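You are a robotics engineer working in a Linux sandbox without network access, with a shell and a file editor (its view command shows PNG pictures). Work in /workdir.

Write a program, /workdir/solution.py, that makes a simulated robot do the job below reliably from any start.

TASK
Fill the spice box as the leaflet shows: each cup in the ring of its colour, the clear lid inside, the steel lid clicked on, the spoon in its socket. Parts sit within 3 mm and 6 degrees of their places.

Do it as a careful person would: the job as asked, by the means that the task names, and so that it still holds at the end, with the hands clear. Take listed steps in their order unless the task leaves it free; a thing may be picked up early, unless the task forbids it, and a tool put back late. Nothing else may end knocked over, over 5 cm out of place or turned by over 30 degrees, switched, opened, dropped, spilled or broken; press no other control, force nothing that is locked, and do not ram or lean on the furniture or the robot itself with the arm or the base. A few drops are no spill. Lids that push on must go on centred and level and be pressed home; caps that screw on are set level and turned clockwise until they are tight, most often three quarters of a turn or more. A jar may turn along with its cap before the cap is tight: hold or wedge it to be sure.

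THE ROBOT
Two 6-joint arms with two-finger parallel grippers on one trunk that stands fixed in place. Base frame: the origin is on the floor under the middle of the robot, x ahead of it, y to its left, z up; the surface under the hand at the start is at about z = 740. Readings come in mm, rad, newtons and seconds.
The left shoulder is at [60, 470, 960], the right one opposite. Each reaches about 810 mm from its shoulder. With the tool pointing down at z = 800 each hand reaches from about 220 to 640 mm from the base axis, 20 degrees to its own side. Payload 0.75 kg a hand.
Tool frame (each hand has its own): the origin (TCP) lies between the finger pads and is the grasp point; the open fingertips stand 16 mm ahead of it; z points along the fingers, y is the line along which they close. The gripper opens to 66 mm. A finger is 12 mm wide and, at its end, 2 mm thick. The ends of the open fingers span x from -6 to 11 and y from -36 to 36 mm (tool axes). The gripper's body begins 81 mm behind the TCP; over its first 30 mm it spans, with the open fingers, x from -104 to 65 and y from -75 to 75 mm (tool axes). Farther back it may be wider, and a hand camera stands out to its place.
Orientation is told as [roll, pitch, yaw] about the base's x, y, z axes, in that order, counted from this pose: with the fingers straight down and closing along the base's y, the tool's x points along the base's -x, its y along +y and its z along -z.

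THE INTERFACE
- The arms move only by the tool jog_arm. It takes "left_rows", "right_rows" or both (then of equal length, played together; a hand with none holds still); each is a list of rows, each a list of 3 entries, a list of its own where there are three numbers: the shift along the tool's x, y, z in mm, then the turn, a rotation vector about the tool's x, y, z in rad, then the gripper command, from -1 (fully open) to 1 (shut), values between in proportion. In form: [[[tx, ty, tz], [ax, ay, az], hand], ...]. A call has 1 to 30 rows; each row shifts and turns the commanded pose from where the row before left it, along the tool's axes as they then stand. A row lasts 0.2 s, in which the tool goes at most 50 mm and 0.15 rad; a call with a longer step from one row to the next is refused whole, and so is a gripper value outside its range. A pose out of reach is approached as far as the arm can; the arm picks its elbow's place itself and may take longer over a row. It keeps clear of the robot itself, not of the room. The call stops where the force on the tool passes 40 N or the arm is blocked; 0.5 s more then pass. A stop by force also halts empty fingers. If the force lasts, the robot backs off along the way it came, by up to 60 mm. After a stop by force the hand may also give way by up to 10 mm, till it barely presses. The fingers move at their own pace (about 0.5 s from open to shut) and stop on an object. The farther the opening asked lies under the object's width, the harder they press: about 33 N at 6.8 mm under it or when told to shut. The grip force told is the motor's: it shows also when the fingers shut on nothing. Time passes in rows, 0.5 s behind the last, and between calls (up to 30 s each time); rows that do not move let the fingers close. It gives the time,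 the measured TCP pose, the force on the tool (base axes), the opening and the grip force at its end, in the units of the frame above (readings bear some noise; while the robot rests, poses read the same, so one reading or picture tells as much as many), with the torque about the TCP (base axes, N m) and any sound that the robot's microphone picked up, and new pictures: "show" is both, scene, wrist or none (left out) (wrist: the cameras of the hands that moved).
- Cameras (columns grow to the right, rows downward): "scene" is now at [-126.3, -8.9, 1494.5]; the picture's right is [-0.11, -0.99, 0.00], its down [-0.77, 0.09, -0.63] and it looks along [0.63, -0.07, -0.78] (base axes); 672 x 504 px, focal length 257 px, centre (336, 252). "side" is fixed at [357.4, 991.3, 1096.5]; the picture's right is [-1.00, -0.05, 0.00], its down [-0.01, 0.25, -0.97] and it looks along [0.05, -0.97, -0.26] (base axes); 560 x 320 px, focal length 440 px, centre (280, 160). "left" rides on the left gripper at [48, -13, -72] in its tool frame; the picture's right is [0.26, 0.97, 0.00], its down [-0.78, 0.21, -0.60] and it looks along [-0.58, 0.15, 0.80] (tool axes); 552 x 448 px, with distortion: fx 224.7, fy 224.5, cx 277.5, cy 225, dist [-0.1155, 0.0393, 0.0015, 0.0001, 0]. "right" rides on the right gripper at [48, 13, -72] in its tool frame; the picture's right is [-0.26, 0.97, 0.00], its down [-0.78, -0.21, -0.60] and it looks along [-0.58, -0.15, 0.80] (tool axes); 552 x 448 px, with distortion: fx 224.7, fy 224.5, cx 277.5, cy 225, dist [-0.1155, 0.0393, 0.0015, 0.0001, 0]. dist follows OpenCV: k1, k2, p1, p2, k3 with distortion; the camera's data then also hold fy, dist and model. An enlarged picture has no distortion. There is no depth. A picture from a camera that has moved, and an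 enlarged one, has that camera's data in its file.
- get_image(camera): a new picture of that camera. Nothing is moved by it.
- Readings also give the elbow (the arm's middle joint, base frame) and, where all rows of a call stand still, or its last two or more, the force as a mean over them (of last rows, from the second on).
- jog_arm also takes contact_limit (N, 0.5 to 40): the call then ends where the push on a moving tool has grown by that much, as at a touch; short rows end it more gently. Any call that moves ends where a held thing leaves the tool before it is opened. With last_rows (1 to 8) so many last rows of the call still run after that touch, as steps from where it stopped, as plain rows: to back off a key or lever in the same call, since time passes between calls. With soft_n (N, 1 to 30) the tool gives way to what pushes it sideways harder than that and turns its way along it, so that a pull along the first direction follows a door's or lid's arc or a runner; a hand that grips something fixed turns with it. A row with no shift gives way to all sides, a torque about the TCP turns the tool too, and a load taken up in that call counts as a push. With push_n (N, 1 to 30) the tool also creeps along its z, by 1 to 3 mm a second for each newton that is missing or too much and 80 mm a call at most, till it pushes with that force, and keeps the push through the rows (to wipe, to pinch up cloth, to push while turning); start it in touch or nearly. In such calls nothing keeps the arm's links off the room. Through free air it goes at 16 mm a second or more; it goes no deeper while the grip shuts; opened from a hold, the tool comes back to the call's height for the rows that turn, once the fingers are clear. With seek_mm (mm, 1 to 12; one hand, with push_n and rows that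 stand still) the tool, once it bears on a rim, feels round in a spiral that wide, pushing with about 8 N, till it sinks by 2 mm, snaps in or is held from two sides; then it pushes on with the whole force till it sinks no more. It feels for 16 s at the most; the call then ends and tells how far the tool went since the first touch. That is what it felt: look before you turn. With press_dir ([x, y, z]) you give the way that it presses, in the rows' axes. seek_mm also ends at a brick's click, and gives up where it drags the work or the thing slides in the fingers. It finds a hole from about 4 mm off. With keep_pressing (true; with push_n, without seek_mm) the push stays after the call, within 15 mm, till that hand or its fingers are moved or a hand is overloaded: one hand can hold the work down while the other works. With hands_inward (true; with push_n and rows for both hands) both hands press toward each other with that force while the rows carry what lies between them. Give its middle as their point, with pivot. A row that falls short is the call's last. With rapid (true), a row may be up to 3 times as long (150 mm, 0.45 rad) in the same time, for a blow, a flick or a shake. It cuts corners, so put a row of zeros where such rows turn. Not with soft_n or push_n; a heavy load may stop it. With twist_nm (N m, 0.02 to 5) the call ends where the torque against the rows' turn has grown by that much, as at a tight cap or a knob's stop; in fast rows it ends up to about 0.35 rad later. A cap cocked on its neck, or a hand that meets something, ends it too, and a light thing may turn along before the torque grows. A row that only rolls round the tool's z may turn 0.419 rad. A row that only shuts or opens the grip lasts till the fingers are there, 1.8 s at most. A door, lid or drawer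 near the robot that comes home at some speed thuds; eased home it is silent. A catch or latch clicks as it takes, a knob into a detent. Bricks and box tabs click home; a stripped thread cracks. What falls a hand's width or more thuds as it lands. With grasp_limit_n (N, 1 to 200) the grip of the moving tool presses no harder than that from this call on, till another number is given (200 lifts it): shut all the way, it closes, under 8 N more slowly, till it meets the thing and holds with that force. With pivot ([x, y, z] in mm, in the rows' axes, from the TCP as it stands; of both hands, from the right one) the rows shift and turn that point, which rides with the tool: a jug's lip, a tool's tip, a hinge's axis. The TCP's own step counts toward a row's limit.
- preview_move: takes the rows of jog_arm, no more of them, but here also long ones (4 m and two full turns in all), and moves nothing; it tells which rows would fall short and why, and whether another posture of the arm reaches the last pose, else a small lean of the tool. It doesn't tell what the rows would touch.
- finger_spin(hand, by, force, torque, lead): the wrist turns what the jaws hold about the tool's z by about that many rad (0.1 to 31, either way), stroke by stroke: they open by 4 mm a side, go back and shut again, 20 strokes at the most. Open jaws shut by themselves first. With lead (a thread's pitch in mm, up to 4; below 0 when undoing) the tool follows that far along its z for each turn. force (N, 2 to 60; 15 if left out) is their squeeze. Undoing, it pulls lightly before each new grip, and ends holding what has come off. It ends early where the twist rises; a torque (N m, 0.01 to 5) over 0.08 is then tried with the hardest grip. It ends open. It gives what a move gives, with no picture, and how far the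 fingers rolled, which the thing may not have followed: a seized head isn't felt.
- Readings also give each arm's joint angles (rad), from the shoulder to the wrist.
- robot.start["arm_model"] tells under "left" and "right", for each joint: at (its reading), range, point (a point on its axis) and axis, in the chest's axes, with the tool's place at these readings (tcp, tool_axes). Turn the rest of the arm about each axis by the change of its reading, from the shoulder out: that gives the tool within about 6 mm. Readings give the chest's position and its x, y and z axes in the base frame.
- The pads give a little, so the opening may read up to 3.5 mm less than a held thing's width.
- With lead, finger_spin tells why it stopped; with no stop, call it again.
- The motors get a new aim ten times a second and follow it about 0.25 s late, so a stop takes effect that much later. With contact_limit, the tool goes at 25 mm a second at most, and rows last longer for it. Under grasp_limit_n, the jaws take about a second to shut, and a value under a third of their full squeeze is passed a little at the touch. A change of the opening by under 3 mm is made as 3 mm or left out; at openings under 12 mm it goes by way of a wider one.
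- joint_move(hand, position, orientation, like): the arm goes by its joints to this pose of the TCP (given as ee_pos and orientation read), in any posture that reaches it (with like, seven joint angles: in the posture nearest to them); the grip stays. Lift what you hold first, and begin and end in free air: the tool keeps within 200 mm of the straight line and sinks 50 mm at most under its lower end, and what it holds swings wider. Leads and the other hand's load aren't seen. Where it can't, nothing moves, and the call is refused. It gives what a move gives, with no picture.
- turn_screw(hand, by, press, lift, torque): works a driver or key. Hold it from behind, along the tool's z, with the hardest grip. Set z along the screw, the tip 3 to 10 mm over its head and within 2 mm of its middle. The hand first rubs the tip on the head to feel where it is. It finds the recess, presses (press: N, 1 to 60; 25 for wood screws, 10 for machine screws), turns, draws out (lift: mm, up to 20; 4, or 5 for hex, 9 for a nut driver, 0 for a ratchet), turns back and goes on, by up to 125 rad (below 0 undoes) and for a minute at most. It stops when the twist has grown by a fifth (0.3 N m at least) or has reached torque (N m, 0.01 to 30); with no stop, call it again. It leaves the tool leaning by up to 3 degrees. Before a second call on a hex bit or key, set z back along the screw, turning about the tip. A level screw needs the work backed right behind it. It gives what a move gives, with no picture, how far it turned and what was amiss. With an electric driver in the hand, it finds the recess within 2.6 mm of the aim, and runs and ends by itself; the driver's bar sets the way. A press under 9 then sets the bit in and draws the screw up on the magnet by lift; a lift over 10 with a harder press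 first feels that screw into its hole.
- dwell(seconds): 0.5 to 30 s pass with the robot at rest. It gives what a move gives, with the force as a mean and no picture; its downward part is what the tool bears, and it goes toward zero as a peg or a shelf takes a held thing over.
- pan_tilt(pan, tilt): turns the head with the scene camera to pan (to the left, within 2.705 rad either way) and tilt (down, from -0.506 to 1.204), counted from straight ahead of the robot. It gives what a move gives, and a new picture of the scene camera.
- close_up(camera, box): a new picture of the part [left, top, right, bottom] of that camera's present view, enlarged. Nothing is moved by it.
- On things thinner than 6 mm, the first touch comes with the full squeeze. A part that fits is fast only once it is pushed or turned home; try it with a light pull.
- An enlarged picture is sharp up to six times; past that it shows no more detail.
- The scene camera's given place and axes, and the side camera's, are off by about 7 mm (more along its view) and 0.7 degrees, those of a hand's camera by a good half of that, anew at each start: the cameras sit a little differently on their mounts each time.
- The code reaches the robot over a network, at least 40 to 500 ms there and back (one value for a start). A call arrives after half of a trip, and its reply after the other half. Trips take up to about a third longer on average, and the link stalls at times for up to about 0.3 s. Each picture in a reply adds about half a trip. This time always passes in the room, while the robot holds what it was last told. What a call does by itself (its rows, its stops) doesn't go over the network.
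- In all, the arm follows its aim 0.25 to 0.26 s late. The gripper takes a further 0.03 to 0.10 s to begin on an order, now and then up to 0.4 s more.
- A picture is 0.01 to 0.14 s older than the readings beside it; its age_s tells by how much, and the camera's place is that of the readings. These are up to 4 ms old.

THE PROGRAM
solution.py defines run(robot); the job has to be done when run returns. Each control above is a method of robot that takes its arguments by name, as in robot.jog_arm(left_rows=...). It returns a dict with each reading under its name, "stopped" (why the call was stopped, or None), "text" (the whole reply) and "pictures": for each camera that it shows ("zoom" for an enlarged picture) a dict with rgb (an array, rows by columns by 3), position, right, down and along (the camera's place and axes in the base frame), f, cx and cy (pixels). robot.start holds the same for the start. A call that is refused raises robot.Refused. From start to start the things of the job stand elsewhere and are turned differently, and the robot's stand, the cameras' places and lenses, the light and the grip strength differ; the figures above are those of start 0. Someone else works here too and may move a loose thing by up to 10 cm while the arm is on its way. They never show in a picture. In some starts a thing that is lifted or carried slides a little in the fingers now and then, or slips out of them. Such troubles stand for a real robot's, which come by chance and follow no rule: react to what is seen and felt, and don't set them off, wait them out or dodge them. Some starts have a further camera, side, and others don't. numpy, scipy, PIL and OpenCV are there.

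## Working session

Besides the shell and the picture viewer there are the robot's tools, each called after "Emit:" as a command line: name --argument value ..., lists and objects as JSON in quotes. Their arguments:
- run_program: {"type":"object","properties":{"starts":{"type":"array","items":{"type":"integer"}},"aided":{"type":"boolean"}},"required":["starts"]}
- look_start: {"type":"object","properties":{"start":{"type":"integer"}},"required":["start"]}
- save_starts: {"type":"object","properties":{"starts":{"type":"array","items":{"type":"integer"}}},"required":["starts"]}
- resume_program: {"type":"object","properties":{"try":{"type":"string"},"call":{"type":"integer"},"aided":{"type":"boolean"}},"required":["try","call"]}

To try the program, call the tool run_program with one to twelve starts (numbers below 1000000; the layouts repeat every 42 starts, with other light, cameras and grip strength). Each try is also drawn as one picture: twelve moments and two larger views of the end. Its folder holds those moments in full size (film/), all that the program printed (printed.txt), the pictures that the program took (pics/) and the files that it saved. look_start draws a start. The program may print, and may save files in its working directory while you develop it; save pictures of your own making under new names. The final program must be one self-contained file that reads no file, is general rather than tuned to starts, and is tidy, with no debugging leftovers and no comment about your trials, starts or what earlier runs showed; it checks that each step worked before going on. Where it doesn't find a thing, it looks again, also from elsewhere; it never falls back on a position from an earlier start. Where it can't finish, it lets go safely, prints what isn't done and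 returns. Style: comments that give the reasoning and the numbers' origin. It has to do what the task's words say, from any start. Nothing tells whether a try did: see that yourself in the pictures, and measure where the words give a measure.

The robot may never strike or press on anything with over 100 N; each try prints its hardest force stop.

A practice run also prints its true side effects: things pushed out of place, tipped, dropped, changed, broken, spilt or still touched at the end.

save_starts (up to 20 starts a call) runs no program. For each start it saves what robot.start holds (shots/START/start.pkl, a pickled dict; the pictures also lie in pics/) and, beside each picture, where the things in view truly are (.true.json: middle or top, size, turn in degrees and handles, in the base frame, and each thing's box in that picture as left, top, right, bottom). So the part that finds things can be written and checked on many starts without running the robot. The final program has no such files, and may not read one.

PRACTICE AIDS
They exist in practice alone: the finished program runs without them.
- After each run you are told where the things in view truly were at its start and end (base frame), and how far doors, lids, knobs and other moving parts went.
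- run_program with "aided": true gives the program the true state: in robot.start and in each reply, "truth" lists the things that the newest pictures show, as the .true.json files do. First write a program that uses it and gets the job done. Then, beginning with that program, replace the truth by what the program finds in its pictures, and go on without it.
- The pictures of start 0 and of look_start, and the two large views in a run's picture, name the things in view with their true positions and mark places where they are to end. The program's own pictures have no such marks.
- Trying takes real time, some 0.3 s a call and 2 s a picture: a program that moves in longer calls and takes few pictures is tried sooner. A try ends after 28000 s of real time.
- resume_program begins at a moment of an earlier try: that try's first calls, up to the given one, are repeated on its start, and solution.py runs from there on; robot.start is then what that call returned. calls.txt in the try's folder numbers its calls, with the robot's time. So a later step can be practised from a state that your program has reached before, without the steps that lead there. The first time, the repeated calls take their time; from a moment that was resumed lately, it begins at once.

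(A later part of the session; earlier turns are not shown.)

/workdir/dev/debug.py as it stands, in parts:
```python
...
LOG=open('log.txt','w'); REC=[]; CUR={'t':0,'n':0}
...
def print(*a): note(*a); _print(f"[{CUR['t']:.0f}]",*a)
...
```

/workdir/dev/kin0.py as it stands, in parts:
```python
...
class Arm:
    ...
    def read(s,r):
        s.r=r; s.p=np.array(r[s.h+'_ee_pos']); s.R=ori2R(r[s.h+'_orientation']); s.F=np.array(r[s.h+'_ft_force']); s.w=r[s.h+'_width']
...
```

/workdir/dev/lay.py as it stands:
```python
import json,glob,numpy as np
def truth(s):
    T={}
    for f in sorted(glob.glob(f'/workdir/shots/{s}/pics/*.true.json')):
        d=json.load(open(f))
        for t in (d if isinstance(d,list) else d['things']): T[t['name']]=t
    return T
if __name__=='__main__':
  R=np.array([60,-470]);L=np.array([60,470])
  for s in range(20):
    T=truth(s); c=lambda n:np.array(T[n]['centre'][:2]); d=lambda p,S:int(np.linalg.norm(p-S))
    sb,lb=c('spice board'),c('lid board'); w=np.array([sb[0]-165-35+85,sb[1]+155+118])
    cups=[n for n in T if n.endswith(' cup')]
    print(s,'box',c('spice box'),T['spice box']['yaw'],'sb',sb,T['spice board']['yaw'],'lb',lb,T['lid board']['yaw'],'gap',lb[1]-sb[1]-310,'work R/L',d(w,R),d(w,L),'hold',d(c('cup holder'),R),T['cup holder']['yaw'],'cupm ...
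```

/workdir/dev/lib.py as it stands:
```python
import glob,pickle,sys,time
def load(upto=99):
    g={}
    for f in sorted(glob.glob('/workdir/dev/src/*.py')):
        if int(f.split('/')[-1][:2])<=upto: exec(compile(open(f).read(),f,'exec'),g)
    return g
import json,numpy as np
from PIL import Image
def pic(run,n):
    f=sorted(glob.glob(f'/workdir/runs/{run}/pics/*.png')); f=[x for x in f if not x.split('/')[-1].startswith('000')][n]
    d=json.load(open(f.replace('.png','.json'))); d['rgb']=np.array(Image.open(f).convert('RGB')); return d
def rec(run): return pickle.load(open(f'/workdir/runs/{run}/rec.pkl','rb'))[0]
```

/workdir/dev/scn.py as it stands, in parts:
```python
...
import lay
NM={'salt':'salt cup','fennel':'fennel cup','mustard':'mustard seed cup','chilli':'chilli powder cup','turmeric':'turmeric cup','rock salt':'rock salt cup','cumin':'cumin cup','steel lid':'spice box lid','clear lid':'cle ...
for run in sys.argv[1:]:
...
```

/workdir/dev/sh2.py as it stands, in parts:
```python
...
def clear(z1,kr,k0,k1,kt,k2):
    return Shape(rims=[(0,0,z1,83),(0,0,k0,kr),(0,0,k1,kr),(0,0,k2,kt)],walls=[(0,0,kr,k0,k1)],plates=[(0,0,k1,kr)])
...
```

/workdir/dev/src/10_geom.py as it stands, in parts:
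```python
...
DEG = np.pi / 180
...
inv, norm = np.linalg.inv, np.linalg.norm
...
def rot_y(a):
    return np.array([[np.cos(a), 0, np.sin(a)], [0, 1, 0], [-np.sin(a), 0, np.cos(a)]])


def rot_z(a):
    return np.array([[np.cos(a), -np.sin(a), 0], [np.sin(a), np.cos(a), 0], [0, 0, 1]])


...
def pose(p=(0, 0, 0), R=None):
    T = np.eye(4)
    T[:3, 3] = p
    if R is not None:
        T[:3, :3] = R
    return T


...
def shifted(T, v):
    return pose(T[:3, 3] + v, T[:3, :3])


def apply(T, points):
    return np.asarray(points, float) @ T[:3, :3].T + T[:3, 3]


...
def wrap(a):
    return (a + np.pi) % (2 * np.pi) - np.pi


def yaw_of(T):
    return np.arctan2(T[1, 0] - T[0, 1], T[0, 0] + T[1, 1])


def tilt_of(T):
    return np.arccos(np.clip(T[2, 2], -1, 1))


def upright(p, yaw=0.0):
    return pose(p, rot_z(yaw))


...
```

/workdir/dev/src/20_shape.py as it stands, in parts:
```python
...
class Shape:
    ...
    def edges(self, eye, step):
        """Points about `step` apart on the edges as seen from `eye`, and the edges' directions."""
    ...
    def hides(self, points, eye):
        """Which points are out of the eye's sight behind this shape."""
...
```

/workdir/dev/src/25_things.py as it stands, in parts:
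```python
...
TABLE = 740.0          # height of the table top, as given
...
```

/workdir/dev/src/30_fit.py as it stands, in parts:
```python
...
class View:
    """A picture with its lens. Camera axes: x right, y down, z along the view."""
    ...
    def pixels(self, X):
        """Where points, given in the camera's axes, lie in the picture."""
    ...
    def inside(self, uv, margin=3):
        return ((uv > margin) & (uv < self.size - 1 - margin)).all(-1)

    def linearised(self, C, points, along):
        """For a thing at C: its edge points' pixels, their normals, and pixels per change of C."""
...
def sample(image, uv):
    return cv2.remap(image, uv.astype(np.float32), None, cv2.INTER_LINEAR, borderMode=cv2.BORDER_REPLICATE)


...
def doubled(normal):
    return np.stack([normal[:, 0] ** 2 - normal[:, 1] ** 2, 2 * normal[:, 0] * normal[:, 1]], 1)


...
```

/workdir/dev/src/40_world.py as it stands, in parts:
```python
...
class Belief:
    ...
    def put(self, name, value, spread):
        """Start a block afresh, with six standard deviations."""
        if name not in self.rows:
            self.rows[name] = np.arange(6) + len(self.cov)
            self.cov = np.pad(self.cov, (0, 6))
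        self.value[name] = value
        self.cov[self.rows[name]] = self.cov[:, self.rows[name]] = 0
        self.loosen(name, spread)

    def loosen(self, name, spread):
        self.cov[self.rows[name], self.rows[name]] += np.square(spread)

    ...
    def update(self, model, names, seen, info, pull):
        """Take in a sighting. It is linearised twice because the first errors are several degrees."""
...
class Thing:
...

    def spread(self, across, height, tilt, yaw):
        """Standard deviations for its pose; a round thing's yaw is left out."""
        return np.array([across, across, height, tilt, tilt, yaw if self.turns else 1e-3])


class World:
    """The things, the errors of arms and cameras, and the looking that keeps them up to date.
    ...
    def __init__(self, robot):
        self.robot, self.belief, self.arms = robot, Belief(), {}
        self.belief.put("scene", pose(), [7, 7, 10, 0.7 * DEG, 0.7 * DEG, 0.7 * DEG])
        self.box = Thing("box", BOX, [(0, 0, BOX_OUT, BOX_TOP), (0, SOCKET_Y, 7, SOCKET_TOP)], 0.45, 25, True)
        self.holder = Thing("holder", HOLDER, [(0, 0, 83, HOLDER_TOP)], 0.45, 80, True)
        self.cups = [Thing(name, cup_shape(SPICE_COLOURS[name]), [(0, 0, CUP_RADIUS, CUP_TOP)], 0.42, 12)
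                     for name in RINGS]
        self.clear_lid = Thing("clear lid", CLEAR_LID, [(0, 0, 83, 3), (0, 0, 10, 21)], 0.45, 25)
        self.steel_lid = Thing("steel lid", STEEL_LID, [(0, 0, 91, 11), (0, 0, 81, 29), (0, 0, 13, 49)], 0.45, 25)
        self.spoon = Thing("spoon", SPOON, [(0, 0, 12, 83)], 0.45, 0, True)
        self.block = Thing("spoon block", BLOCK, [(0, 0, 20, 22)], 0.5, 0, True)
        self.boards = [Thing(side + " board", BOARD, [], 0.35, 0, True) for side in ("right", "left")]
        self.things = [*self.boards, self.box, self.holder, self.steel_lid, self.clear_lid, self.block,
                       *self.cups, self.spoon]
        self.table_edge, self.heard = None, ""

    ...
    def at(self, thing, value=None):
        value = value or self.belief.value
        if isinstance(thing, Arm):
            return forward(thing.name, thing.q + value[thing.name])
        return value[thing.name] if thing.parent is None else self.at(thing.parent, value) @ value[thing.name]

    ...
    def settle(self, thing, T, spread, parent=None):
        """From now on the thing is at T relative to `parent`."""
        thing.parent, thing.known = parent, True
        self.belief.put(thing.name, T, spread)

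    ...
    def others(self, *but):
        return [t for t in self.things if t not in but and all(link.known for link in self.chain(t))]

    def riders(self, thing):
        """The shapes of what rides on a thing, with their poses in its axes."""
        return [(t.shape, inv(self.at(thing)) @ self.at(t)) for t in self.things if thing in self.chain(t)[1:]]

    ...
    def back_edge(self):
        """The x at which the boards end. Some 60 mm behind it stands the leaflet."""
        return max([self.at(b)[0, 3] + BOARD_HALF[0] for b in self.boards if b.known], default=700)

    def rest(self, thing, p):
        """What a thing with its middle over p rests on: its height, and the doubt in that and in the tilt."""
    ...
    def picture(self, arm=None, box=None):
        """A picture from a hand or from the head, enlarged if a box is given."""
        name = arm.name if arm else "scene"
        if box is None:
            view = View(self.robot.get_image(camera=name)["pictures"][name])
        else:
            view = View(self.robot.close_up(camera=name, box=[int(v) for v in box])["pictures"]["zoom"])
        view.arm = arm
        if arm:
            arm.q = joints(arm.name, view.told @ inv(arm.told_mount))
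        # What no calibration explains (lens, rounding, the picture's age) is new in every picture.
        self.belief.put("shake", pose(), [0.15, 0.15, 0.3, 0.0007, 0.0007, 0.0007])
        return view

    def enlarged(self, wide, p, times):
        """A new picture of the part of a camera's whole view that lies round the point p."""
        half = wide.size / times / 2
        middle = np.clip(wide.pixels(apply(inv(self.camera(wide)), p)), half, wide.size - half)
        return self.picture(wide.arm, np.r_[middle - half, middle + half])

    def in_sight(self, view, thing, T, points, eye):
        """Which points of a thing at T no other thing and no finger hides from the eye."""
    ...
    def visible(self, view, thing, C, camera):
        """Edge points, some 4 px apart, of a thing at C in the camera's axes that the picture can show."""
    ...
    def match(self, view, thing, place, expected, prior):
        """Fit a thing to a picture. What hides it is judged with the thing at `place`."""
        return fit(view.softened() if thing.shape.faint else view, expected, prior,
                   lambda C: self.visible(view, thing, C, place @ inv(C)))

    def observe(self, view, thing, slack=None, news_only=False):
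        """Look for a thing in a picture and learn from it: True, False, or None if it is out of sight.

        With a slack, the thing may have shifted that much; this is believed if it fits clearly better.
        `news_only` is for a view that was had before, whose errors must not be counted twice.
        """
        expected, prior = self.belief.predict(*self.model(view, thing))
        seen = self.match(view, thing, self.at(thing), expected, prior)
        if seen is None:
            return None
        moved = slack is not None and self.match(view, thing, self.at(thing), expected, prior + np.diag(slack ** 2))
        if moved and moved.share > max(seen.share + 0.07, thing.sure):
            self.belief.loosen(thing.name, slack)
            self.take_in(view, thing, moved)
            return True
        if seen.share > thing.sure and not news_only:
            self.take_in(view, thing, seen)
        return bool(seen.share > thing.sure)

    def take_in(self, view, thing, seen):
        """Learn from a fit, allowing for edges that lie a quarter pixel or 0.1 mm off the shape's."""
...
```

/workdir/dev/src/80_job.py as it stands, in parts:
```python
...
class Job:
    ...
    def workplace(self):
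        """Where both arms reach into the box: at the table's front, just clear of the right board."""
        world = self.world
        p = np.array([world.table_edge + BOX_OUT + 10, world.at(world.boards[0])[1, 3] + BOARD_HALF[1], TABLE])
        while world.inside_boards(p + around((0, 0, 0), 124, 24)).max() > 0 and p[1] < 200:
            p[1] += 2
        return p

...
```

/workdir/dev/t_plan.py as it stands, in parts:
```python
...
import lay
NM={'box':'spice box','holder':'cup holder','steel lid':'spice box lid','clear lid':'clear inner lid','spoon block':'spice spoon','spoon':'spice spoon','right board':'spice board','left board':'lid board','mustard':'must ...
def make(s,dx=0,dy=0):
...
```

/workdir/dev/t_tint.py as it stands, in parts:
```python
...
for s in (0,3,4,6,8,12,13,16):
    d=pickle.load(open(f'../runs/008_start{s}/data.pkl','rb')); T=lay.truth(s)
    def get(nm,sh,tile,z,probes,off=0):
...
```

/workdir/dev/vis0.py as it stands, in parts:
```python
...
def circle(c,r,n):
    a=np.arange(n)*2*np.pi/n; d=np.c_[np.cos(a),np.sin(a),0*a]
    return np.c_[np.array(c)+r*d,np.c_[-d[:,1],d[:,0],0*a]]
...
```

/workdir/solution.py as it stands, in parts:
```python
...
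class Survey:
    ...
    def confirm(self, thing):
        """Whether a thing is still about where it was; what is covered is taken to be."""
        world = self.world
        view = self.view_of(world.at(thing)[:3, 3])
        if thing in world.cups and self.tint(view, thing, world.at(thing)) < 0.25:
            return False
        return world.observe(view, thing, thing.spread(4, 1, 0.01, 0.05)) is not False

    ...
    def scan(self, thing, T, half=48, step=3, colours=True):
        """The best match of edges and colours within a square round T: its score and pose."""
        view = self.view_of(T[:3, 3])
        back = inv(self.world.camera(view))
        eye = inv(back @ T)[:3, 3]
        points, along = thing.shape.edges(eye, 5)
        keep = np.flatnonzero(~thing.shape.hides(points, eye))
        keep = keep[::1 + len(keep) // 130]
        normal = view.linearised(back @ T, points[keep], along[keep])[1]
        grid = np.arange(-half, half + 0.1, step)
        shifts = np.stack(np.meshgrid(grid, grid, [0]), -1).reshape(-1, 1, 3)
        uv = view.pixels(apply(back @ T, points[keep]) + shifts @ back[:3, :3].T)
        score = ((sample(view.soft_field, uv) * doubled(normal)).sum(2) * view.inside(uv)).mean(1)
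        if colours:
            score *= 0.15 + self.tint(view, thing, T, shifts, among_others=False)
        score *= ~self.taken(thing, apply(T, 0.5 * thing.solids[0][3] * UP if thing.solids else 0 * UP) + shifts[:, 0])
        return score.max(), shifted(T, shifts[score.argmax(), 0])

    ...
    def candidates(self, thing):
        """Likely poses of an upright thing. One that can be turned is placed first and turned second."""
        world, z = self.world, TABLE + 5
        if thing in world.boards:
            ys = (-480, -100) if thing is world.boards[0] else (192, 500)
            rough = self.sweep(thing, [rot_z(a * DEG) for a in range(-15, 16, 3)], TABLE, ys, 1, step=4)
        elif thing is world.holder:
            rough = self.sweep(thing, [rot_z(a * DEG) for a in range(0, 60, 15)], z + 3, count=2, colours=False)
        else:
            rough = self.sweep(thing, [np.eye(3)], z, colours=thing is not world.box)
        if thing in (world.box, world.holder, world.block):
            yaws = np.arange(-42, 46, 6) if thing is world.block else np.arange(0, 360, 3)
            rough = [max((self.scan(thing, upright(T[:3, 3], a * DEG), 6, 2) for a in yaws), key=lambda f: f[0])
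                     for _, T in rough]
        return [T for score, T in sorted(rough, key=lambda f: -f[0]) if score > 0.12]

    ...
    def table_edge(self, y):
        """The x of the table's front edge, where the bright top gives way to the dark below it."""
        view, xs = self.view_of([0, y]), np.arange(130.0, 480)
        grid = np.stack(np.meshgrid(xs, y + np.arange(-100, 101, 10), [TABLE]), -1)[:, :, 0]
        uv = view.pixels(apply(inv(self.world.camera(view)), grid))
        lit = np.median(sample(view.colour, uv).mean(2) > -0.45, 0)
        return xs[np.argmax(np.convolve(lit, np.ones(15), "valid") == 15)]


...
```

```bash
cd /workdir/dev; python3 - <<'EOF'
def sub(f,a,b):
    s=open(f).read(); assert s.count(a)==1,(f,a,s.count(a)); open(f,'w').write(s.replace(a,b))
f='src/40_world.py'
sub(f,'''        """Start a block afresh, with six standard deviations."""''','''        """Start a block afresh; spread is its covariance or its six standard deviations."""''')
sub(f,'''        self.cov[self.rows[name], self.rows[name]] += np.square(spread)''','''        self.cov[np.ix_(self.rows[name], self.rows[name])] += spread if np.ndim(spread) == 2 else np.diag(spread) ** 2''')
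sub(f,'''    def spread(self, across, height, tilt, yaw):
        """Standard deviations for its pose; a round thing's yaw is left out."""
        return np.array([across, across, height, tilt, tilt, yaw if self.turns else 1e-3])''','''    def spread(self, across, height, tilt, yaw, T=np.eye(4)):
        """A covariance for its pose T, from standard deviations; a round thing's yaw is left out."""
        cov = np.diag([across, across, height, tilt, tilt, yaw if self.turns else 1e-3]) ** 2
        cov[:3, :3] = T[:3, :3].T @ cov[:3, :3] @ T[:3, :3]
        return cov''')
sub(f,'prior + np.diag(slack ** 2))','prior + slack)')
EOF
cat > src/50_survey.py <<'EOF'


# ------------------------------------------------------------------- looking over the table

class Survey:
    """One camera's view of the table: known things are checked, missing ones searched for all over."""

    def __init__(self, world, wide):
        self.world, self.wide = world, wide
        # Enlarged three times, a picture from the head covers a whole board and a cup is 35 px wide.
        self.views = [wide] if wide.arm else [world.enlarged(wide, (450, y, TABLE + 20), 3) for y in (-308, 0, 308)]
        for view in self.views:
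            bright = view.rgb.sum(2)
            table = np.median(view.rgb[bright > np.percentile(bright, 55)], 0)
            view.colour = np.log((cv2.GaussianBlur(view.rgb, (0, 0), 0.8) + 0.01) / table)

    def view_of(self, p):
        def off_centre(view):
            return abs(view.pixels(apply(inv(self.world.camera(view)), p))[0] - view.size[0] / 2)

        return min(self.views, key=off_centre)

    def confirm(self, thing):
        """Whether a thing is still about where it was; what is covered is taken to be."""
        world, T = self.world, self.world.at(thing)
        view = self.view_of(T[:3, 3])
        if thing in world.cups and self.tint(view, thing, T) < 0.25:
            return False
        return world.observe(view, thing, thing.spread(4, 1, 0.01, 0.05, T), news_only=True) is not False

    def tint(self, view, thing, T, shifts=None):
        """How well the picture shows a thing's colours (0 to 1), at T or else at T plus each shift."""
        shape, camera = thing.shape, self.world.camera(view)
        shown = ~shape.hides(shape.spots, apply(inv(T), camera[:3, 3]))
        if shifts is None:
            shifts = np.zeros((1, 1, 3))
            shown &= self.world.in_sight(view, thing, T, shape.spots, camera[:3, 3])
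        if shown.sum() < min(4, len(shown)):
            return np.full(len(shifts), 0.4)
        uv = view.pixels(apply(inv(camera), apply(T, shape.spots[shown]) + shifts))
        error = sample(view.colour, uv) - shape.colours[shown]
        # Shade changes the brightness by much more than the hue.
        shade = error.mean(2, keepdims=True)
        return np.exp(-0.5 * ((shade[..., 0] / 0.3) ** 2 + ((error - shade) ** 2).sum(2) / 0.13 ** 2)).mean(1)

    def explain_away(self, view):
        """Blank the edges of the known things, so that they cannot pass for those of another."""
        world, camera, free = self.world, self.world.camera(view), np.ones(view.size[::-1], np.float32)
        for thing in world.others():
            C = inv(camera) @ world.at(thing)
            for u, v in view.pixels(apply(C, world.visible(view, thing, C, camera)[0])):
                cv2.circle(free, (round(u), round(v)), 3, 0, -1)
        view.unexplained = cv2.GaussianBlur(view.field * free[..., None], (0, 0), 1.3)

    def scan(self, thing, T, half=48, step=3, colours=True):
        """The best match of edges and colours within a square round T: its score and pose."""
        view = self.view_of(T[:3, 3])
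        C = inv(self.world.camera(view)) @ T
        eye = inv(C)[:3, 3]
        points, along = thing.shape.edges(eye, 4)
        keep = np.ones(len(points), bool)
        for shape, place in [(thing.shape, pose())] + self.world.riders(thing):
            keep &= ~shape.hides(apply(inv(place), points), apply(inv(place), eye))
        keep = np.flatnonzero(keep)[::1 + keep.sum() // 130]
        normal = view.linearised(C, points[keep], along[keep])[1]
        grid = np.arange(-half, half + 0.1, step)
        shifts = np.stack(np.meshgrid(grid, grid, [0]), -1).reshape(-1, 1, 3)
        uv = view.pixels(apply(C, points[keep]) + shifts @ T[:3, :3] @ C[:3, :3].T)
        score = ((sample(view.unexplained, uv) * doubled(normal)).sum(2) * view.inside(uv)).mean(1)
        if colours:
            score *= 0.15 + self.tint(view, thing, T, shifts)
        return score.max(), shifted(T, shifts[score.argmax(), 0])

    def sweep(self, thing, turns, z, ys=(-600, 601), count=3, **how):
        """The best few matches over the table, for some orientations and a height of the thing's middle."""
        # The search ends at the leaflet, whose drawings would pass for the real parts.
        far = self.world.back_edge() + 65
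        found = [self.scan(thing, pose((x, y, z) - R @ thing.middle, R), **how) for R in turns
                 for x in np.arange(far - 48, far - 530, -96) for y in np.arange(*ys, 96)]
        best = []
        for _, T in sorted(found, key=lambda f: -f[0]):
            if len(best) < count and all(norm(apply(T - other, thing.middle)) > 25 for other in best):
                best.append(T)
        return best

    def standing(self, thing):
        """Likely poses of an upright thing. One that can be turned is placed first and turned second."""
        world, z = self.world, TABLE + 6 + thing.height / 2
        if thing in world.boards:
            ys = (-480, -100) if thing is world.boards[0] else (192, 500)
            return self.sweep(thing, [rot_z(a * DEG) for a in range(-15, 16, 3)], TABLE, ys, 1, step=4)
        turns = [rot_z(a * DEG) for a in (range(0, 60, 15) if thing is world.holder else [0])]
        rough = self.sweep(thing, turns, z, colours=thing not in (world.box, world.holder))
        if not thing.turns:
            return rough
        yaws = np.arange(-42, 46, 6) if thing is world.block else np.arange(0, 360, 3)
        return [max((self.scan(thing, upright(T[:3, 3], a * DEG), 6, 2) for a in yaws), key=lambda f: f[0])[1]
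                for T in rough]

    def fallen(self, thing):
        """Likely poses of a cup that lies on its side or leans on something."""
        turns = [rot_z(a * DEG) @ rot_y(tilt * DEG) for tilt, step in ((30, 45), (60, 30), (90, 18))
                 for a in range(0, 360, step)]
        return self.sweep(thing, turns, TABLE + 27, count=5, colours=False)

    def trial(self, thing, T, loose=False):
        """Fit a thing at about T, brought down along the line of sight to where it would rest."""
        world, middle = self.world, apply(T, thing.middle)
        view = world.enlarged(self.wide, middle, 6 if self.wide.arm is None else 2) if loose else self.view_of(middle)
        camera = world.camera(view)
        z, doubt, tilt = world.rest(thing, middle)
        if loose:
            doubt, tilt = max(doubt, 4), 0.2
        z += abs(T[2, 2]) * thing.height / 2 + np.sin(tilt_of(T)) * thing.radius
        ray = middle - camera[:3, 3]
        T = shifted(T, ray * (z - middle[2]) / ray[2])
        # Until the head camera is calibrated, the table may seem some 10 mm too near or too far.
        error = np.sqrt(world.belief.cov.diagonal()[world.belief.rows["scene"]])
        along = np.r_[T[:3, :3].T @ ray / ray[2] * (doubt + error[2]), 0, 0, 0]
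        prior = thing.spread(4, 0.5, tilt + error[3], 0.05, T) + np.outer(along, along)
        seen = world.match(view, thing, T, inv(camera) @ T, prior)
        return seen and Find(seen.share, view, seen, T, thing.spread(30, doubt, tilt, 0.3, T))

    def hunt(self, thing):
        """Search for a missing thing, and take the best match to be it if that is good enough."""
        world = self.world
        for view in self.views:
            self.explain_away(view)
        finds = [self.trial(thing, T) for T in self.standing(thing)]
        finds = [f for f in finds if f and self.plausible(thing, f)]
        if not finds and thing in world.cups:
            finds = [self.trial(thing, T, loose=True) for T in self.fallen(thing)]
            finds = [f for f in finds if f and self.plausible(thing, f)]
        if finds:
            best = max(finds, key=lambda f: f.share)
            world.settle(thing, best.place, best.spread)
            world.take_in(best.view, thing, best.seen)
        return bool(finds)

    def plausible(self, thing, find):
        T = self.world.camera(find.view) @ find.seen.pose
        return find.share > thing.sure and (thing not in self.world.cups or self.tint(self.view_of(T[:3, 3]), thing, T) > 0.25)

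    def table_edge(self, y):
        """The x of the table's front edge, where the bright top gives way to the dark below it."""
        view, xs = self.view_of((300, y, TABLE)), np.arange(130.0, 480)
        grid = np.stack(np.meshgrid(xs, y + np.arange(-100, 101, 10), [TABLE]), -1)[:, :, 0]
        uv = view.pixels(apply(inv(self.world.camera(view)), grid))
        lit = np.median(sample(view.colour, uv).mean(2) > -0.45, 0)
        return xs[np.argmax(np.convolve(lit, np.ones(15), "valid") == 15)]


Find = namedtuple("Find", "share view seen place spread")
EOF
cat > t_surv.py <<'EOF'
from lib import *
G=load(60); globals().update(G)
import lay
NM={'box':'spice box','holder':'cup holder','steel lid':'spice box lid','clear lid':'clear inner lid','spoon block':'spice spoon','right board':'spice board','left board':'lid board','mustard':'mustard seed cup','chilli':'chilli powder cup'}
class Fake:
    def __init__(s,tiles,full): s.t=tiles; s.k=0; s.full=View(full)
    def close_up(s,camera,box):
        s.k+=1
        if s.k<=3: return {'pictures':{'zoom':s.t[s.k-1]}}
        m=(np.array(box[:2])+box[2:])/2; d=np.r_[(m-s.full.centre)/s.full.focal,1]
        return {'pictures':{'zoom':min(s.t,key=lambda p:abs(View(p).pixels(inv(View(p).told)[:3,:3]@s.full.told[:3,:3]@d*900)[0]-336))}}
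def data(s):
    if isinstance(s,int): d=pickle.load(open(f'../runs/008_start{s}/data.pkl','rb')); return [d['R'],d['R'],d['L']],d['full']
    return [pic(s,k) for k in (1,2,3)],pic(s,0)
_tr=Survey.trial; LOG=[]
def trial(self,thing,T,loose=False):
    f=_tr(self,thing,T,loose)
    if f:
        X=self.world.camera(f.view)@f.seen.pose; LOG.append((thing,f.share,apply(X,thing.middle),float(self.tint(self.view_of(X[:3,3]),thing,X)[0]),self.scan(thing,X,0,1,False)[0],tilt_of(X)/DEG,loose))
    return f
Survey.trial=trial
if __name__=='__main__':
  for s in sys.argv[1:]:
    s=int(s) if s.isdigit() else s; T=lay.truth(s if isinstance(s,int) else int(s.split('start')[1])%42); t0=time.time(); LOG.clear()
    tiles,full=data(s); w=World(Fake(tiles,full)); wide=View(full); wide.arm=None; w.belief.put('shake',pose(),np.ones(6)*1e-4); sv=Survey(w,wide)
    for t in w.things[:-1]: sv.hunt(t)
    t1=time.time(); out=[]
    for t in w.things[:-1]:
        tr=T[NM.get(t.name,t.name+' cup')]; L=[l for l in LOG if l[0] is t]
        good=[l for l in L if norm(l[2][:2]-tr['centre'][:2])<30]; bad=[l for l in L if not any(l is g for g in good)]
        f=lambda L:(lambda l:f'{l[1]*100:.0f}/{l[3]*100:.0f}/{l[4]*100:.0f}'+('L' if l[6] else ''))(max(L,key=lambda l:l[1])) if L else '-'
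        o=f'{t.name[:4]} {f(good)} x{f(bad)}'
        if not t.known: o+=' MISSING'
        else:
            X=w.at(t); e=apply(X,(0,-13,28) if t is w.box else t.middle)-tr['centre']
            if norm(e[:2])>22: o+=f' WRONG {e.round()}'
            if t.turns and abs(wrap(yaw_of(X)-(tr['yaw']+90)*DEG))>.07: o+=f" YAW{wrap(yaw_of(X)-(tr['yaw']+90)*DEG)/DEG:.0f}"
            if tilt_of(X)>.06 or tr['tilt']>3: o+=f" t{tilt_of(X)/DEG:.0f}/{tr['tilt']}"
            if not sv.confirm(t): o+=' UNCONF'
        out.append(o)
    print(s,'|'.join(out),f'{t1-t0:.0f}s',flush=True)
EOF
(python3 t_surv.py 6 15 1 7 > a.txt 2>&1 &  python3 t_surv.py 011_start8 011_start16 011_start4 0 > b.txt 2>&1; wait); cat a.txt b.txt
```

```text
6 righ 81/60/63 x-|left 85/76/71 x-|box 71/73/59 x42/40/28|hold 88/91/71 x52/18/37|stee 74/98/58 x25/91/5|clea 78/100/35 x54/57/3|spoo 83/94/54 x61/10/21|salt 79/95/50 x49/95/18|fenn 73/83/47 x86/0/62|must 81/92/51 x82/10/54|chil - x86/0/62 WRONG [-400.   46.    1.] t62/57|turm 86/77/62 x82/0/54|rock 85/91/51 x82/4/54|cumi 82/96/54 x86/0/1 66s
15 righ 85/67/65 x-|left 84/76/73 x-|box 68/80/60 x40/40/32|hold 77/83/71 x49/18/37 t5/5|stee 72/99/62 x23/83/11|clea 77/100/34 x58/61/3|spoo 84/93/55 x47/64/24|salt 77/95/51 x50/1/39|fenn 72/85/50 x88/5/54|must 76/97/59 x87/13/54|chil 77/76/44 x88/0/54|turm - x88/0/54 WRONG [ 406. -221.    1.] t0/90|rock 69/92/53 x88/4/54|cumi 88/94/54 x45/55/7 28s
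1 righ 83/62/64 x-|left 85/76/72 x-|box 71/76/61 x41/40/30|hold 82/80/66 x49/10/34 t7/7|stee 74/99/60 x20/92/8|clea 78/100/35 x51/59/7|spoo 86/86/52 x64/33/20|salt 82/94/51 x51/5/27|fenn 78/81/47 x75/1/52|must 75/88/52 x76/0/62|chil 86/76/47 x80/0/49|turm 78/78/61 x61/29/20|rock 80/95/49 x34/35/17|cumi 59/83/45 x63/1/8 t13/23 29s
7 righ 80/68/49 x-|left 85/76/68 x-|box 70/81/56 x42/40/28|hold 85/88/68 x54/18/38 t5/5|stee 73/98/55 x23/89/4|clea 78/100/31 x31/84/11|spoo 88/93/51 x60/18/21|salt 82/97/49 x57/4/33|fenn 78/83/43 x85/3/48|must 81/88/36 x44/54/17|chil 85/70/46 x84/0/48|turm 85/72/48 x79/0/47|rock 79/86/47 x74/2/47|cumi 72/90/47 x77/8/2 t19/20 29s
011_start8 righ 81/73/59 x-|left 84/76/72 x-|box 69/85/65 x38/40/26|hold 87/66/71 x51/15/36 t4/4|stee 75/99/59 x45/40/13|clea 83/100/41 x30/1/10|spoo - x86/94/58|salt 81/97/52 x40/0/34|fenn 77/87/51 x85/4/56|must 82/96/48 x85/12/56|chil 88/81/57 x85/0/56|turm 81/74/53 x50/20/20|rock 78/91/48 x85/3/56|cumi 85/93/56 x42/35/10 33s
011_start16 righ 82/69/51 x-|left 82/72/66 x-|box 68/79/58 x38/40/28|hold 86/68/70 x48/11/34 t5/5|stee 77/98/56 x29/76/9|clea 83/99/38 x34/81/13|spoo 85/86/56 x53/2/21|salt 80/91/45 x48/1/33|fenn 76/78/39 x83/2/49|must 80/93/46 x35/90/8|chil 85/78/47 x83/0/49|turm 83/69/49 x53/15/20|rock 77/86/43 x76/12/40|cumi 75/64/40 x43/31/7 31s
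011_start4 righ 86/74/58 x-|left 83/77/67 x-|box 67/80/60 x35/40/27|hold 86/71/71 x51/20/35 t5/5|stee 74/97/55 x44/12/12|clea 80/99/36 x32/81/11|spoo 85/87/55 x56/17/18|salt 80/94/47 x43/98/25|fenn 75/81/42 x80/4/45|must 73/91/45 x81/0/56|chil 79/80/50 x80/0/56|turm 80/65/56 x76/0/48|rock 76/89/48 x80/3/44|cumi 81/88/45 x49/56/8 31s
0 righ 80/56/64 x-|left 84/75/72 x-|box 68/85/58 x41/40/30|hold 85/87/70 x52/12/41|stee 72/99/62 x23/92/8|clea 76/100/33 x28/85/11|spoo 86/94/54 x52/63/23|salt 77/95/50 x52/15/31|fenn 78/83/47 x83/2/47|must 74/88/45 x80/12/46|chil 72/71/43 x83/0/47|turm 81/75/47 x50/19/20|rock 73/96/44 x80/6/46|cumi 80/89/46 x81/40/1 WRONG [ -80. -253.    8.] UNCONF 30s
```

```bash
cd /workdir/dev; python3 - <<'EOF'
import lay
for s in range(20):
    T=lay.truth(s); t=T['spice spoon']; b=T['spice board']; print(s,[round(t['centre'][i]-b['centre'][i]) for i in (0,1)],t['centre'][2],t['tilt'],t['yaw'],b['yaw'],end=' | ')
def sub(f,a,b):
    s=open(f).read(); assert s.count(a)==1,(f,a,s.count(a)); open(f,'w').write(s.replace(a,b))
f='src/50_survey.py'
s=open(f).read()
a=s.index('    def trial('); b=s.index('    def table_edge')
s=s[:a]+'''    def trial(self, thing, T, loose):
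        """Fit a thing at about T, moved along the line of sight to where it would rest: a Find or None."""
        world, middle = self.world, apply(T, thing.middle)
        wide = self.view_of(middle)
        view = world.enlarged(self.wide, middle, 2 if self.wide.arm else 6) if loose and thing.radius < 30 else wide
        camera = world.camera(view)
        z, doubt, tilt = world.rest(thing, middle)
        if loose:
            doubt, tilt = max(doubt, 4), 0.2
        z += abs(T[2, 2]) * thing.height / 2 + np.sin(tilt_of(T)) * thing.radius
        ray = middle - camera[:3, 3]
        T = shifted(T, ray * (z - middle[2]) / ray[2])
        # Until the head camera is calibrated, the table may seem some 10 mm too near or too far.
        error = np.sqrt(world.belief.cov.diagonal()[world.belief.rows["scene"]])
        along = np.r_[T[:3, :3].T @ ray / ray[2] * (doubt + error[2]), 0, 0, 0]
        prior = thing.spread(4, 0.5, tilt + error[3], 0.05, T) + np.outer(along, along)
        seen = world.match(view, thing, T, inv(camera) @ T, prior)
        if seen is None:
            return None
        # Real things have 0.3 to 0.7 of their edges to themselves, and a tint of 0.6 or more.
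        own, tint = self.scan(thing, camera @ seen.pose, 0, colours=False)[0], self.tint(wide, thing, camera @ seen.pose)[0]
        if seen.share < thing.sure + 0.1 or own < 0.18 or tint < 0.3:
            return None
        return Find(seen.share * own * (0.5 + tint), view, seen, T, thing.spread(30, doubt, tilt, 0.3, T))

    def hunt(self, things):
        """Search for missing things, first for all of them upright and then in other poses."""
        world = self.world
        for loose, guesses in ((False, self.standing), (True, self.fallen)):
            for thing in [t for t in things if not t.known]:
                for view in self.views:
                    self.explain_away(view)
                finds = [find for find in (self.trial(thing, T, loose) for T in guesses(thing)) if find]
                if finds:
                    best = max(finds, key=lambda find: find.merit)
                    world.settle(thing, best.place, best.spread)
                    world.take_in(best.view, thing, best.seen)
                if thing is world.box and finds and world.table_edge is None:
                    world.table_edge = self.table_edge(world.at(thing)[1, 3])

'''+s[b:]
s=s.replace('\n\nFind = namedtuple("Find", "share view seen place spread")\n','').replace('class Survey:','Find = namedtuple("Find", "merit view seen place spread")\n\n\nclass Survey:')
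s=s.replace('''        """Likely poses of a cup that lies on its side or leans on something."""
''','''        """Likely poses of a thing that lies on its side or leans on something."""
        if thing not in self.world.cups:
            return []
''')
s=s.replace('''        far = self.world.back_edge() + 65
''','''        far = self.world.back_edge() + 65
        tiles = np.arange(far - 48, (self.world.table_edge or far - 480) - 40, -96)
''').replace('for x in np.arange(far - 48, far - 530, -96) for y','for x in tiles for y')
open(f,'w').write(s)
f='t_surv.py'
sub(f,"for t in w.things[:-1]: sv.hunt(t)","sv.hunt(w.things[:-1])")
s=open(f).read(); a=s.index('_tr=Survey.trial'); b=s.index("if __name__")
s=s[:a]+'''_m=World.match; LOG=[]; ST={}
_tr=Survey.trial
def match(self,view,thing,place,e,p): r=_m(self,view,thing,place,e,p); ST['r']=(view,r); return r
World.match=match
def trial(self,thing,T,loose):
    f=_tr(self,thing,T,loose); view,r=ST['r']
    if r:
        X=self.world.camera(view)@r.pose; l=(thing,r.share,apply(X,thing.middle),float(self.tint(self.view_of(X[:3,3]),thing,X)[0]),self.scan(thing,X,0,1,False)[0],tilt_of(X)/DEG,loose)
        if l[3]>.25 and l[4]>.12: LOG.append(l)
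    return f
Survey.trial=trial
'''+s[b:]
open(f,'w').write(s)
EOF
(python3 t_surv.py 6 15 1 7 > a.txt 2>&1 &  python3 t_surv.py 011_start8 011_start13 011_start2 0 > b.txt 2>&1; wait); echo; cat a.txt b.txt
```

```text
0 [-141, 119] 791.0 0 -87.0 -87.0 | 1 [-135, 125] 791.0 0 -90.0 -90.0 | 2 [-135, 125] 791.0 0 -90.0 -90.0 | 3 [-128, 132] 791.0 0 -93.0 -93.0 | 4 [-135, 125] 791.0 0 -90.0 -90.0 | 5 [-136, 125] 791.0 1 -90.0 -90.0 | 6 [-135, 125] 791.0 0 -90.0 -90.0 | 7 [-135, 125] 791.0 0 -90.0 -90.0 | 8 [-135, 125] 791.0 0 -90.0 -90.0 | 9 [-135, 125] 791.0 0 -90.0 -90.0 | 10 [-141, 118] 791.0 0 -87.0 -87.0 | 11 [-131, 130] 791.0 0 -92.0 -92.0 | 12 [-135, 125] 791.0 0 -90.0 -90.0 | 13 [-136, 125] 791.0 0 -90.0 -90.0 | 14 [-135, 125] 791.0 0 -90.0 -90.0 | 15 [-135, 125] 791.0 0 -90.0 -90.0 | 16 [-136, 124] 791.0 0 -90.0 -90.0 | 17 [-138, 123] 791.0 0 -89.0 -89.0 | 18 [-142, 117] 791.0 0 -87.0 -87.0 | 19 [-128, 132] 791.0 0 -93.0 -93.0 | 
6 righ 81/60/63 x-|left 85/76/71 x-|box 71/73/59 x42/40/28|hold 88/91/71 x-|stee 74/98/58 x-|clea 78/100/35 x-|spoo 83/94/54 x59/58/21|salt 79/95/50 x56/95/19|fenn 73/83/47 x-|must 80/92/51 x41/26/24|chil - x70/40/39L WRONG [-400.   48.    1.] t62/57|turm 86/77/62 x-|rock 85/91/51 x-|cumi 82/96/54 x- 57s
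15 righ 85/67/65 x-|left 84/76/73 x-|box 67/80/60 x40/40/31|hold 77/82/71 x- t5/5|stee 72/99/62 x22/82/13|clea 77/100/34 x25/86/16|spoo 86/93/55 x49/52/23|salt 77/95/51 x37/59/24|fenn 72/85/50 x-|must 76/97/59 x-|chil 76/76/44 x-|turm 64/40/43L x68/40/41L WRONG [  3. 160.   8.] t61/90|rock 70/91/53 x-|cumi 88/94/54 x- 54s
1 righ 84/62/64 x-|left 85/76/72 x-|box 71/76/61 x40/40/30|hold 82/80/66 x- t7/7|stee 74/99/60 x-|clea 78/100/35 x30/85/18|spoo 86/86/52 x67/28/22|salt 82/93/51 x34/69/20|fenn 80/81/47 x-|must 75/88/52 x42/45/21|chil 86/76/47 x-|turm 77/78/62 x60/29/20|rock 80/95/49 x35/35/22|cumi 62/81/43 x- t15/23 25s
7 righ 79/68/49 x-|left 85/76/68 x-|box 71/81/56 x42/40/29|hold 85/88/69 x- t5/5|stee 73/98/55 x-|clea 78/100/31 x30/84/14|spoo 88/93/51 x-|salt 82/97/49 x35/73/19|fenn 78/83/43 x-|must 81/88/36 x-|chil 85/70/46 x-|turm 85/72/48 x-|rock 79/86/47 x35/33/19|cumi 74/90/47 x- t19/20 26s
011_start8 righ 81/73/59 x-|left 84/76/72 x-|box 69/85/65 x38/40/26|hold 87/66/71 x- t4/4|stee 75/99/59 x45/40/13|clea 83/100/41 x29/80/18|spoo - x86/94/58|salt 81/97/52 x36/88/25|fenn 77/86/51 x-|must 82/96/48 x-|chil 88/81/57 x-|turm 82/74/53 x46/30/19|rock 78/91/48 x31/34/13|cumi 84/93/56 x- 28s
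011_start13 righ 82/49/70 x-|left 82/73/73 x-|box 66/81/63 x35/40/28|hold 84/77/72 x-|stee 68/99/61 x-|clea 79/99/34 x-|spoo 82/87/55 x48/35/22|salt 72/90/49 x40/96/16|fenn 81/79/47 x-|must 74/90/44 x-|chil 82/79/49 x-|turm 77/67/60 x-|rock 77/88/48 x-|cumi 77/93/56 x- 28s
011_start2 righ 88/76/68 x-|left 83/75/73 x-|box 68/82/65 x36/40/30|hold 85/84/74 x- t5/5|stee 71/99/62 x-|clea 82/100/39 x33/74/17|spoo 88/89/58 x51/59/23|salt 75/94/49 x-|fenn 73/78/45 x-|must 78/85/53 x-|chil 80/80/52 x-|turm 81/71/61 x42/29/16|rock 83/91/52 x-|cumi 83/91/56 x- 26s
0 righ 80/60/67 x-|left 84/75/72 x-|box 68/85/59 x38/40/32|hold 85/87/70 x-|stee 72/99/62 x-|clea 75/100/33 x30/86/14|spoo 85/94/54 x51/65/22|salt 77/95/50 x47/93/17|fenn 78/83/47 x-|must 73/88/45 x-|chil 72/71/44 x-|turm 82/75/49 x-|rock 72/96/44 x28/34/13|cumi 80/89/45 x- 26s
```

```bash
cd /workdir/dev; ls -la . src; wc -l src/*.py debug.py
```

```text
.:
total 1232
drwxr-xr-x 3 agent agent    4096 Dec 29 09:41 .
drwxr-xr-x 7 agent agent    4096 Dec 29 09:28 ..
-rw-r--r-- 1 agent agent    1219 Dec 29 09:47 a.txt
-rw-r--r-- 1 agent agent    7860 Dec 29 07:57 a1.pkl
-rw-r--r-- 1 agent agent    1889 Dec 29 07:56 a1.py
-rw-r--r-- 1 agent agent     431 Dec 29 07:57 a2.py
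-rw-r--r-- 1 agent agent     949 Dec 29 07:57 a3.py
-rw-r--r-- 1 agent agent     343 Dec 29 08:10 a4.py
-rw-r--r-- 1 agent agent     789 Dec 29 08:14 a5.py
-rw-r--r-- 1 agent agent    1034 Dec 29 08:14 a6.py
-rw-r--r-- 1 agent agent    1565 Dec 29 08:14 a7.py
-rw-r--r-- 1 agent agent    1139 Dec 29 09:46 b.txt
-rw-r--r-- 1 agent agent     631 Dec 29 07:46 base0.py
-rw-r--r-- 1 agent agent    4423 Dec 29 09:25 batch.py
-rw-r--r-- 1 agent agent     160 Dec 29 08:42 build.sh
-rw-r--r-- 1 agent agent    1448 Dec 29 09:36 cl.py
-rw-r--r-- 1 agent agent    1647 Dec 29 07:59 ctl0.py
-rw-r--r-- 1 agent agent    4733 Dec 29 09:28 debug.py
-rw-r--r-- 1 agent agent    3113 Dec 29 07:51 kin0.py
-rw-r--r-- 1 agent agent     961 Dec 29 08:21 lay.py
-rw-r--r-- 1 agent agent     582 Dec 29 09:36 lib.py
-rw-r--r-- 1 agent agent 1101669 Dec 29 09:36 m.png
-rw-r--r-- 1 agent agent     559 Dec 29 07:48 mont.py
-rw-r--r-- 1 agent agent    1517 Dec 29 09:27 scn.py
-rw-r--r-- 1 agent agent    3906 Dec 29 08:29 sh1.py
-rw-r--r-- 1 agent agent    2513 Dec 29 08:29 sh2.py
-rw-r--r-- 1 agent agent    2566 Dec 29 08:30 sh3.py
-rw-r--r-- 1 agent agent     614 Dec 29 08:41 sh4.py
-rw-r--r-- 1 agent agent     970 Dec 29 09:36 sh5.py
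-rw-r--r-- 1 agent agent     880 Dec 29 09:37 sl.py
drwxr-xr-x 2 agent agent    4096 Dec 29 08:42 src
-rw-r--r-- 1 agent agent    1753 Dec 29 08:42 t_plan.py
-rw-r--r-- 1 agent agent    2671 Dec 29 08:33 t_scan.py
-rw-r--r-- 1 agent agent    2739 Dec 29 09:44 t_surv.py
-rw-r--r-- 1 agent agent    1592 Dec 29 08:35 t_tint.py
-rw-r--r-- 1 agent agent    3031 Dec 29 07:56 vis0.py

src:
total 104
drwxr-xr-x 2 agent agent  4096 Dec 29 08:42 .
drwxr-xr-x 3 agent agent  4096 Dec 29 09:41 ..
-rw-r--r-- 1 agent agent  4299 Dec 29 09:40 10_geom.py
-rw-r--r-- 1 agent agent  3579 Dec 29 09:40 20_shape.py
-rw-r--r-- 1 agent agent  5572 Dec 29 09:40 25_things.py
-rw-r--r-- 1 agent agent  7384 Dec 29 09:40 30_fit.py
-rw-r--r-- 1 agent agent 13013 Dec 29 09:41 40_world.py
-rw-r--r-- 1 agent agent  8986 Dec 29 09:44 50_survey.py
-rw-r--r-- 1 agent agent  6542 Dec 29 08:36 60_arm.py
-rw-r--r-- 1 agent agent  9786 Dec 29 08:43 70_plan.py
-rw-r--r-- 1 agent agent 16877 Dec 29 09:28 80_job.py
  139 src/10_geom.py
   71 src/20_shape.py
   89 src/25_things.py
  149 src/30_fit.py
  253 src/40_world.py
  158 src/50_survey.py
  129 src/60_arm.py
  177 src/70_plan.py
  341 src/80_job.py
   85 debug.py
 1591 total
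```

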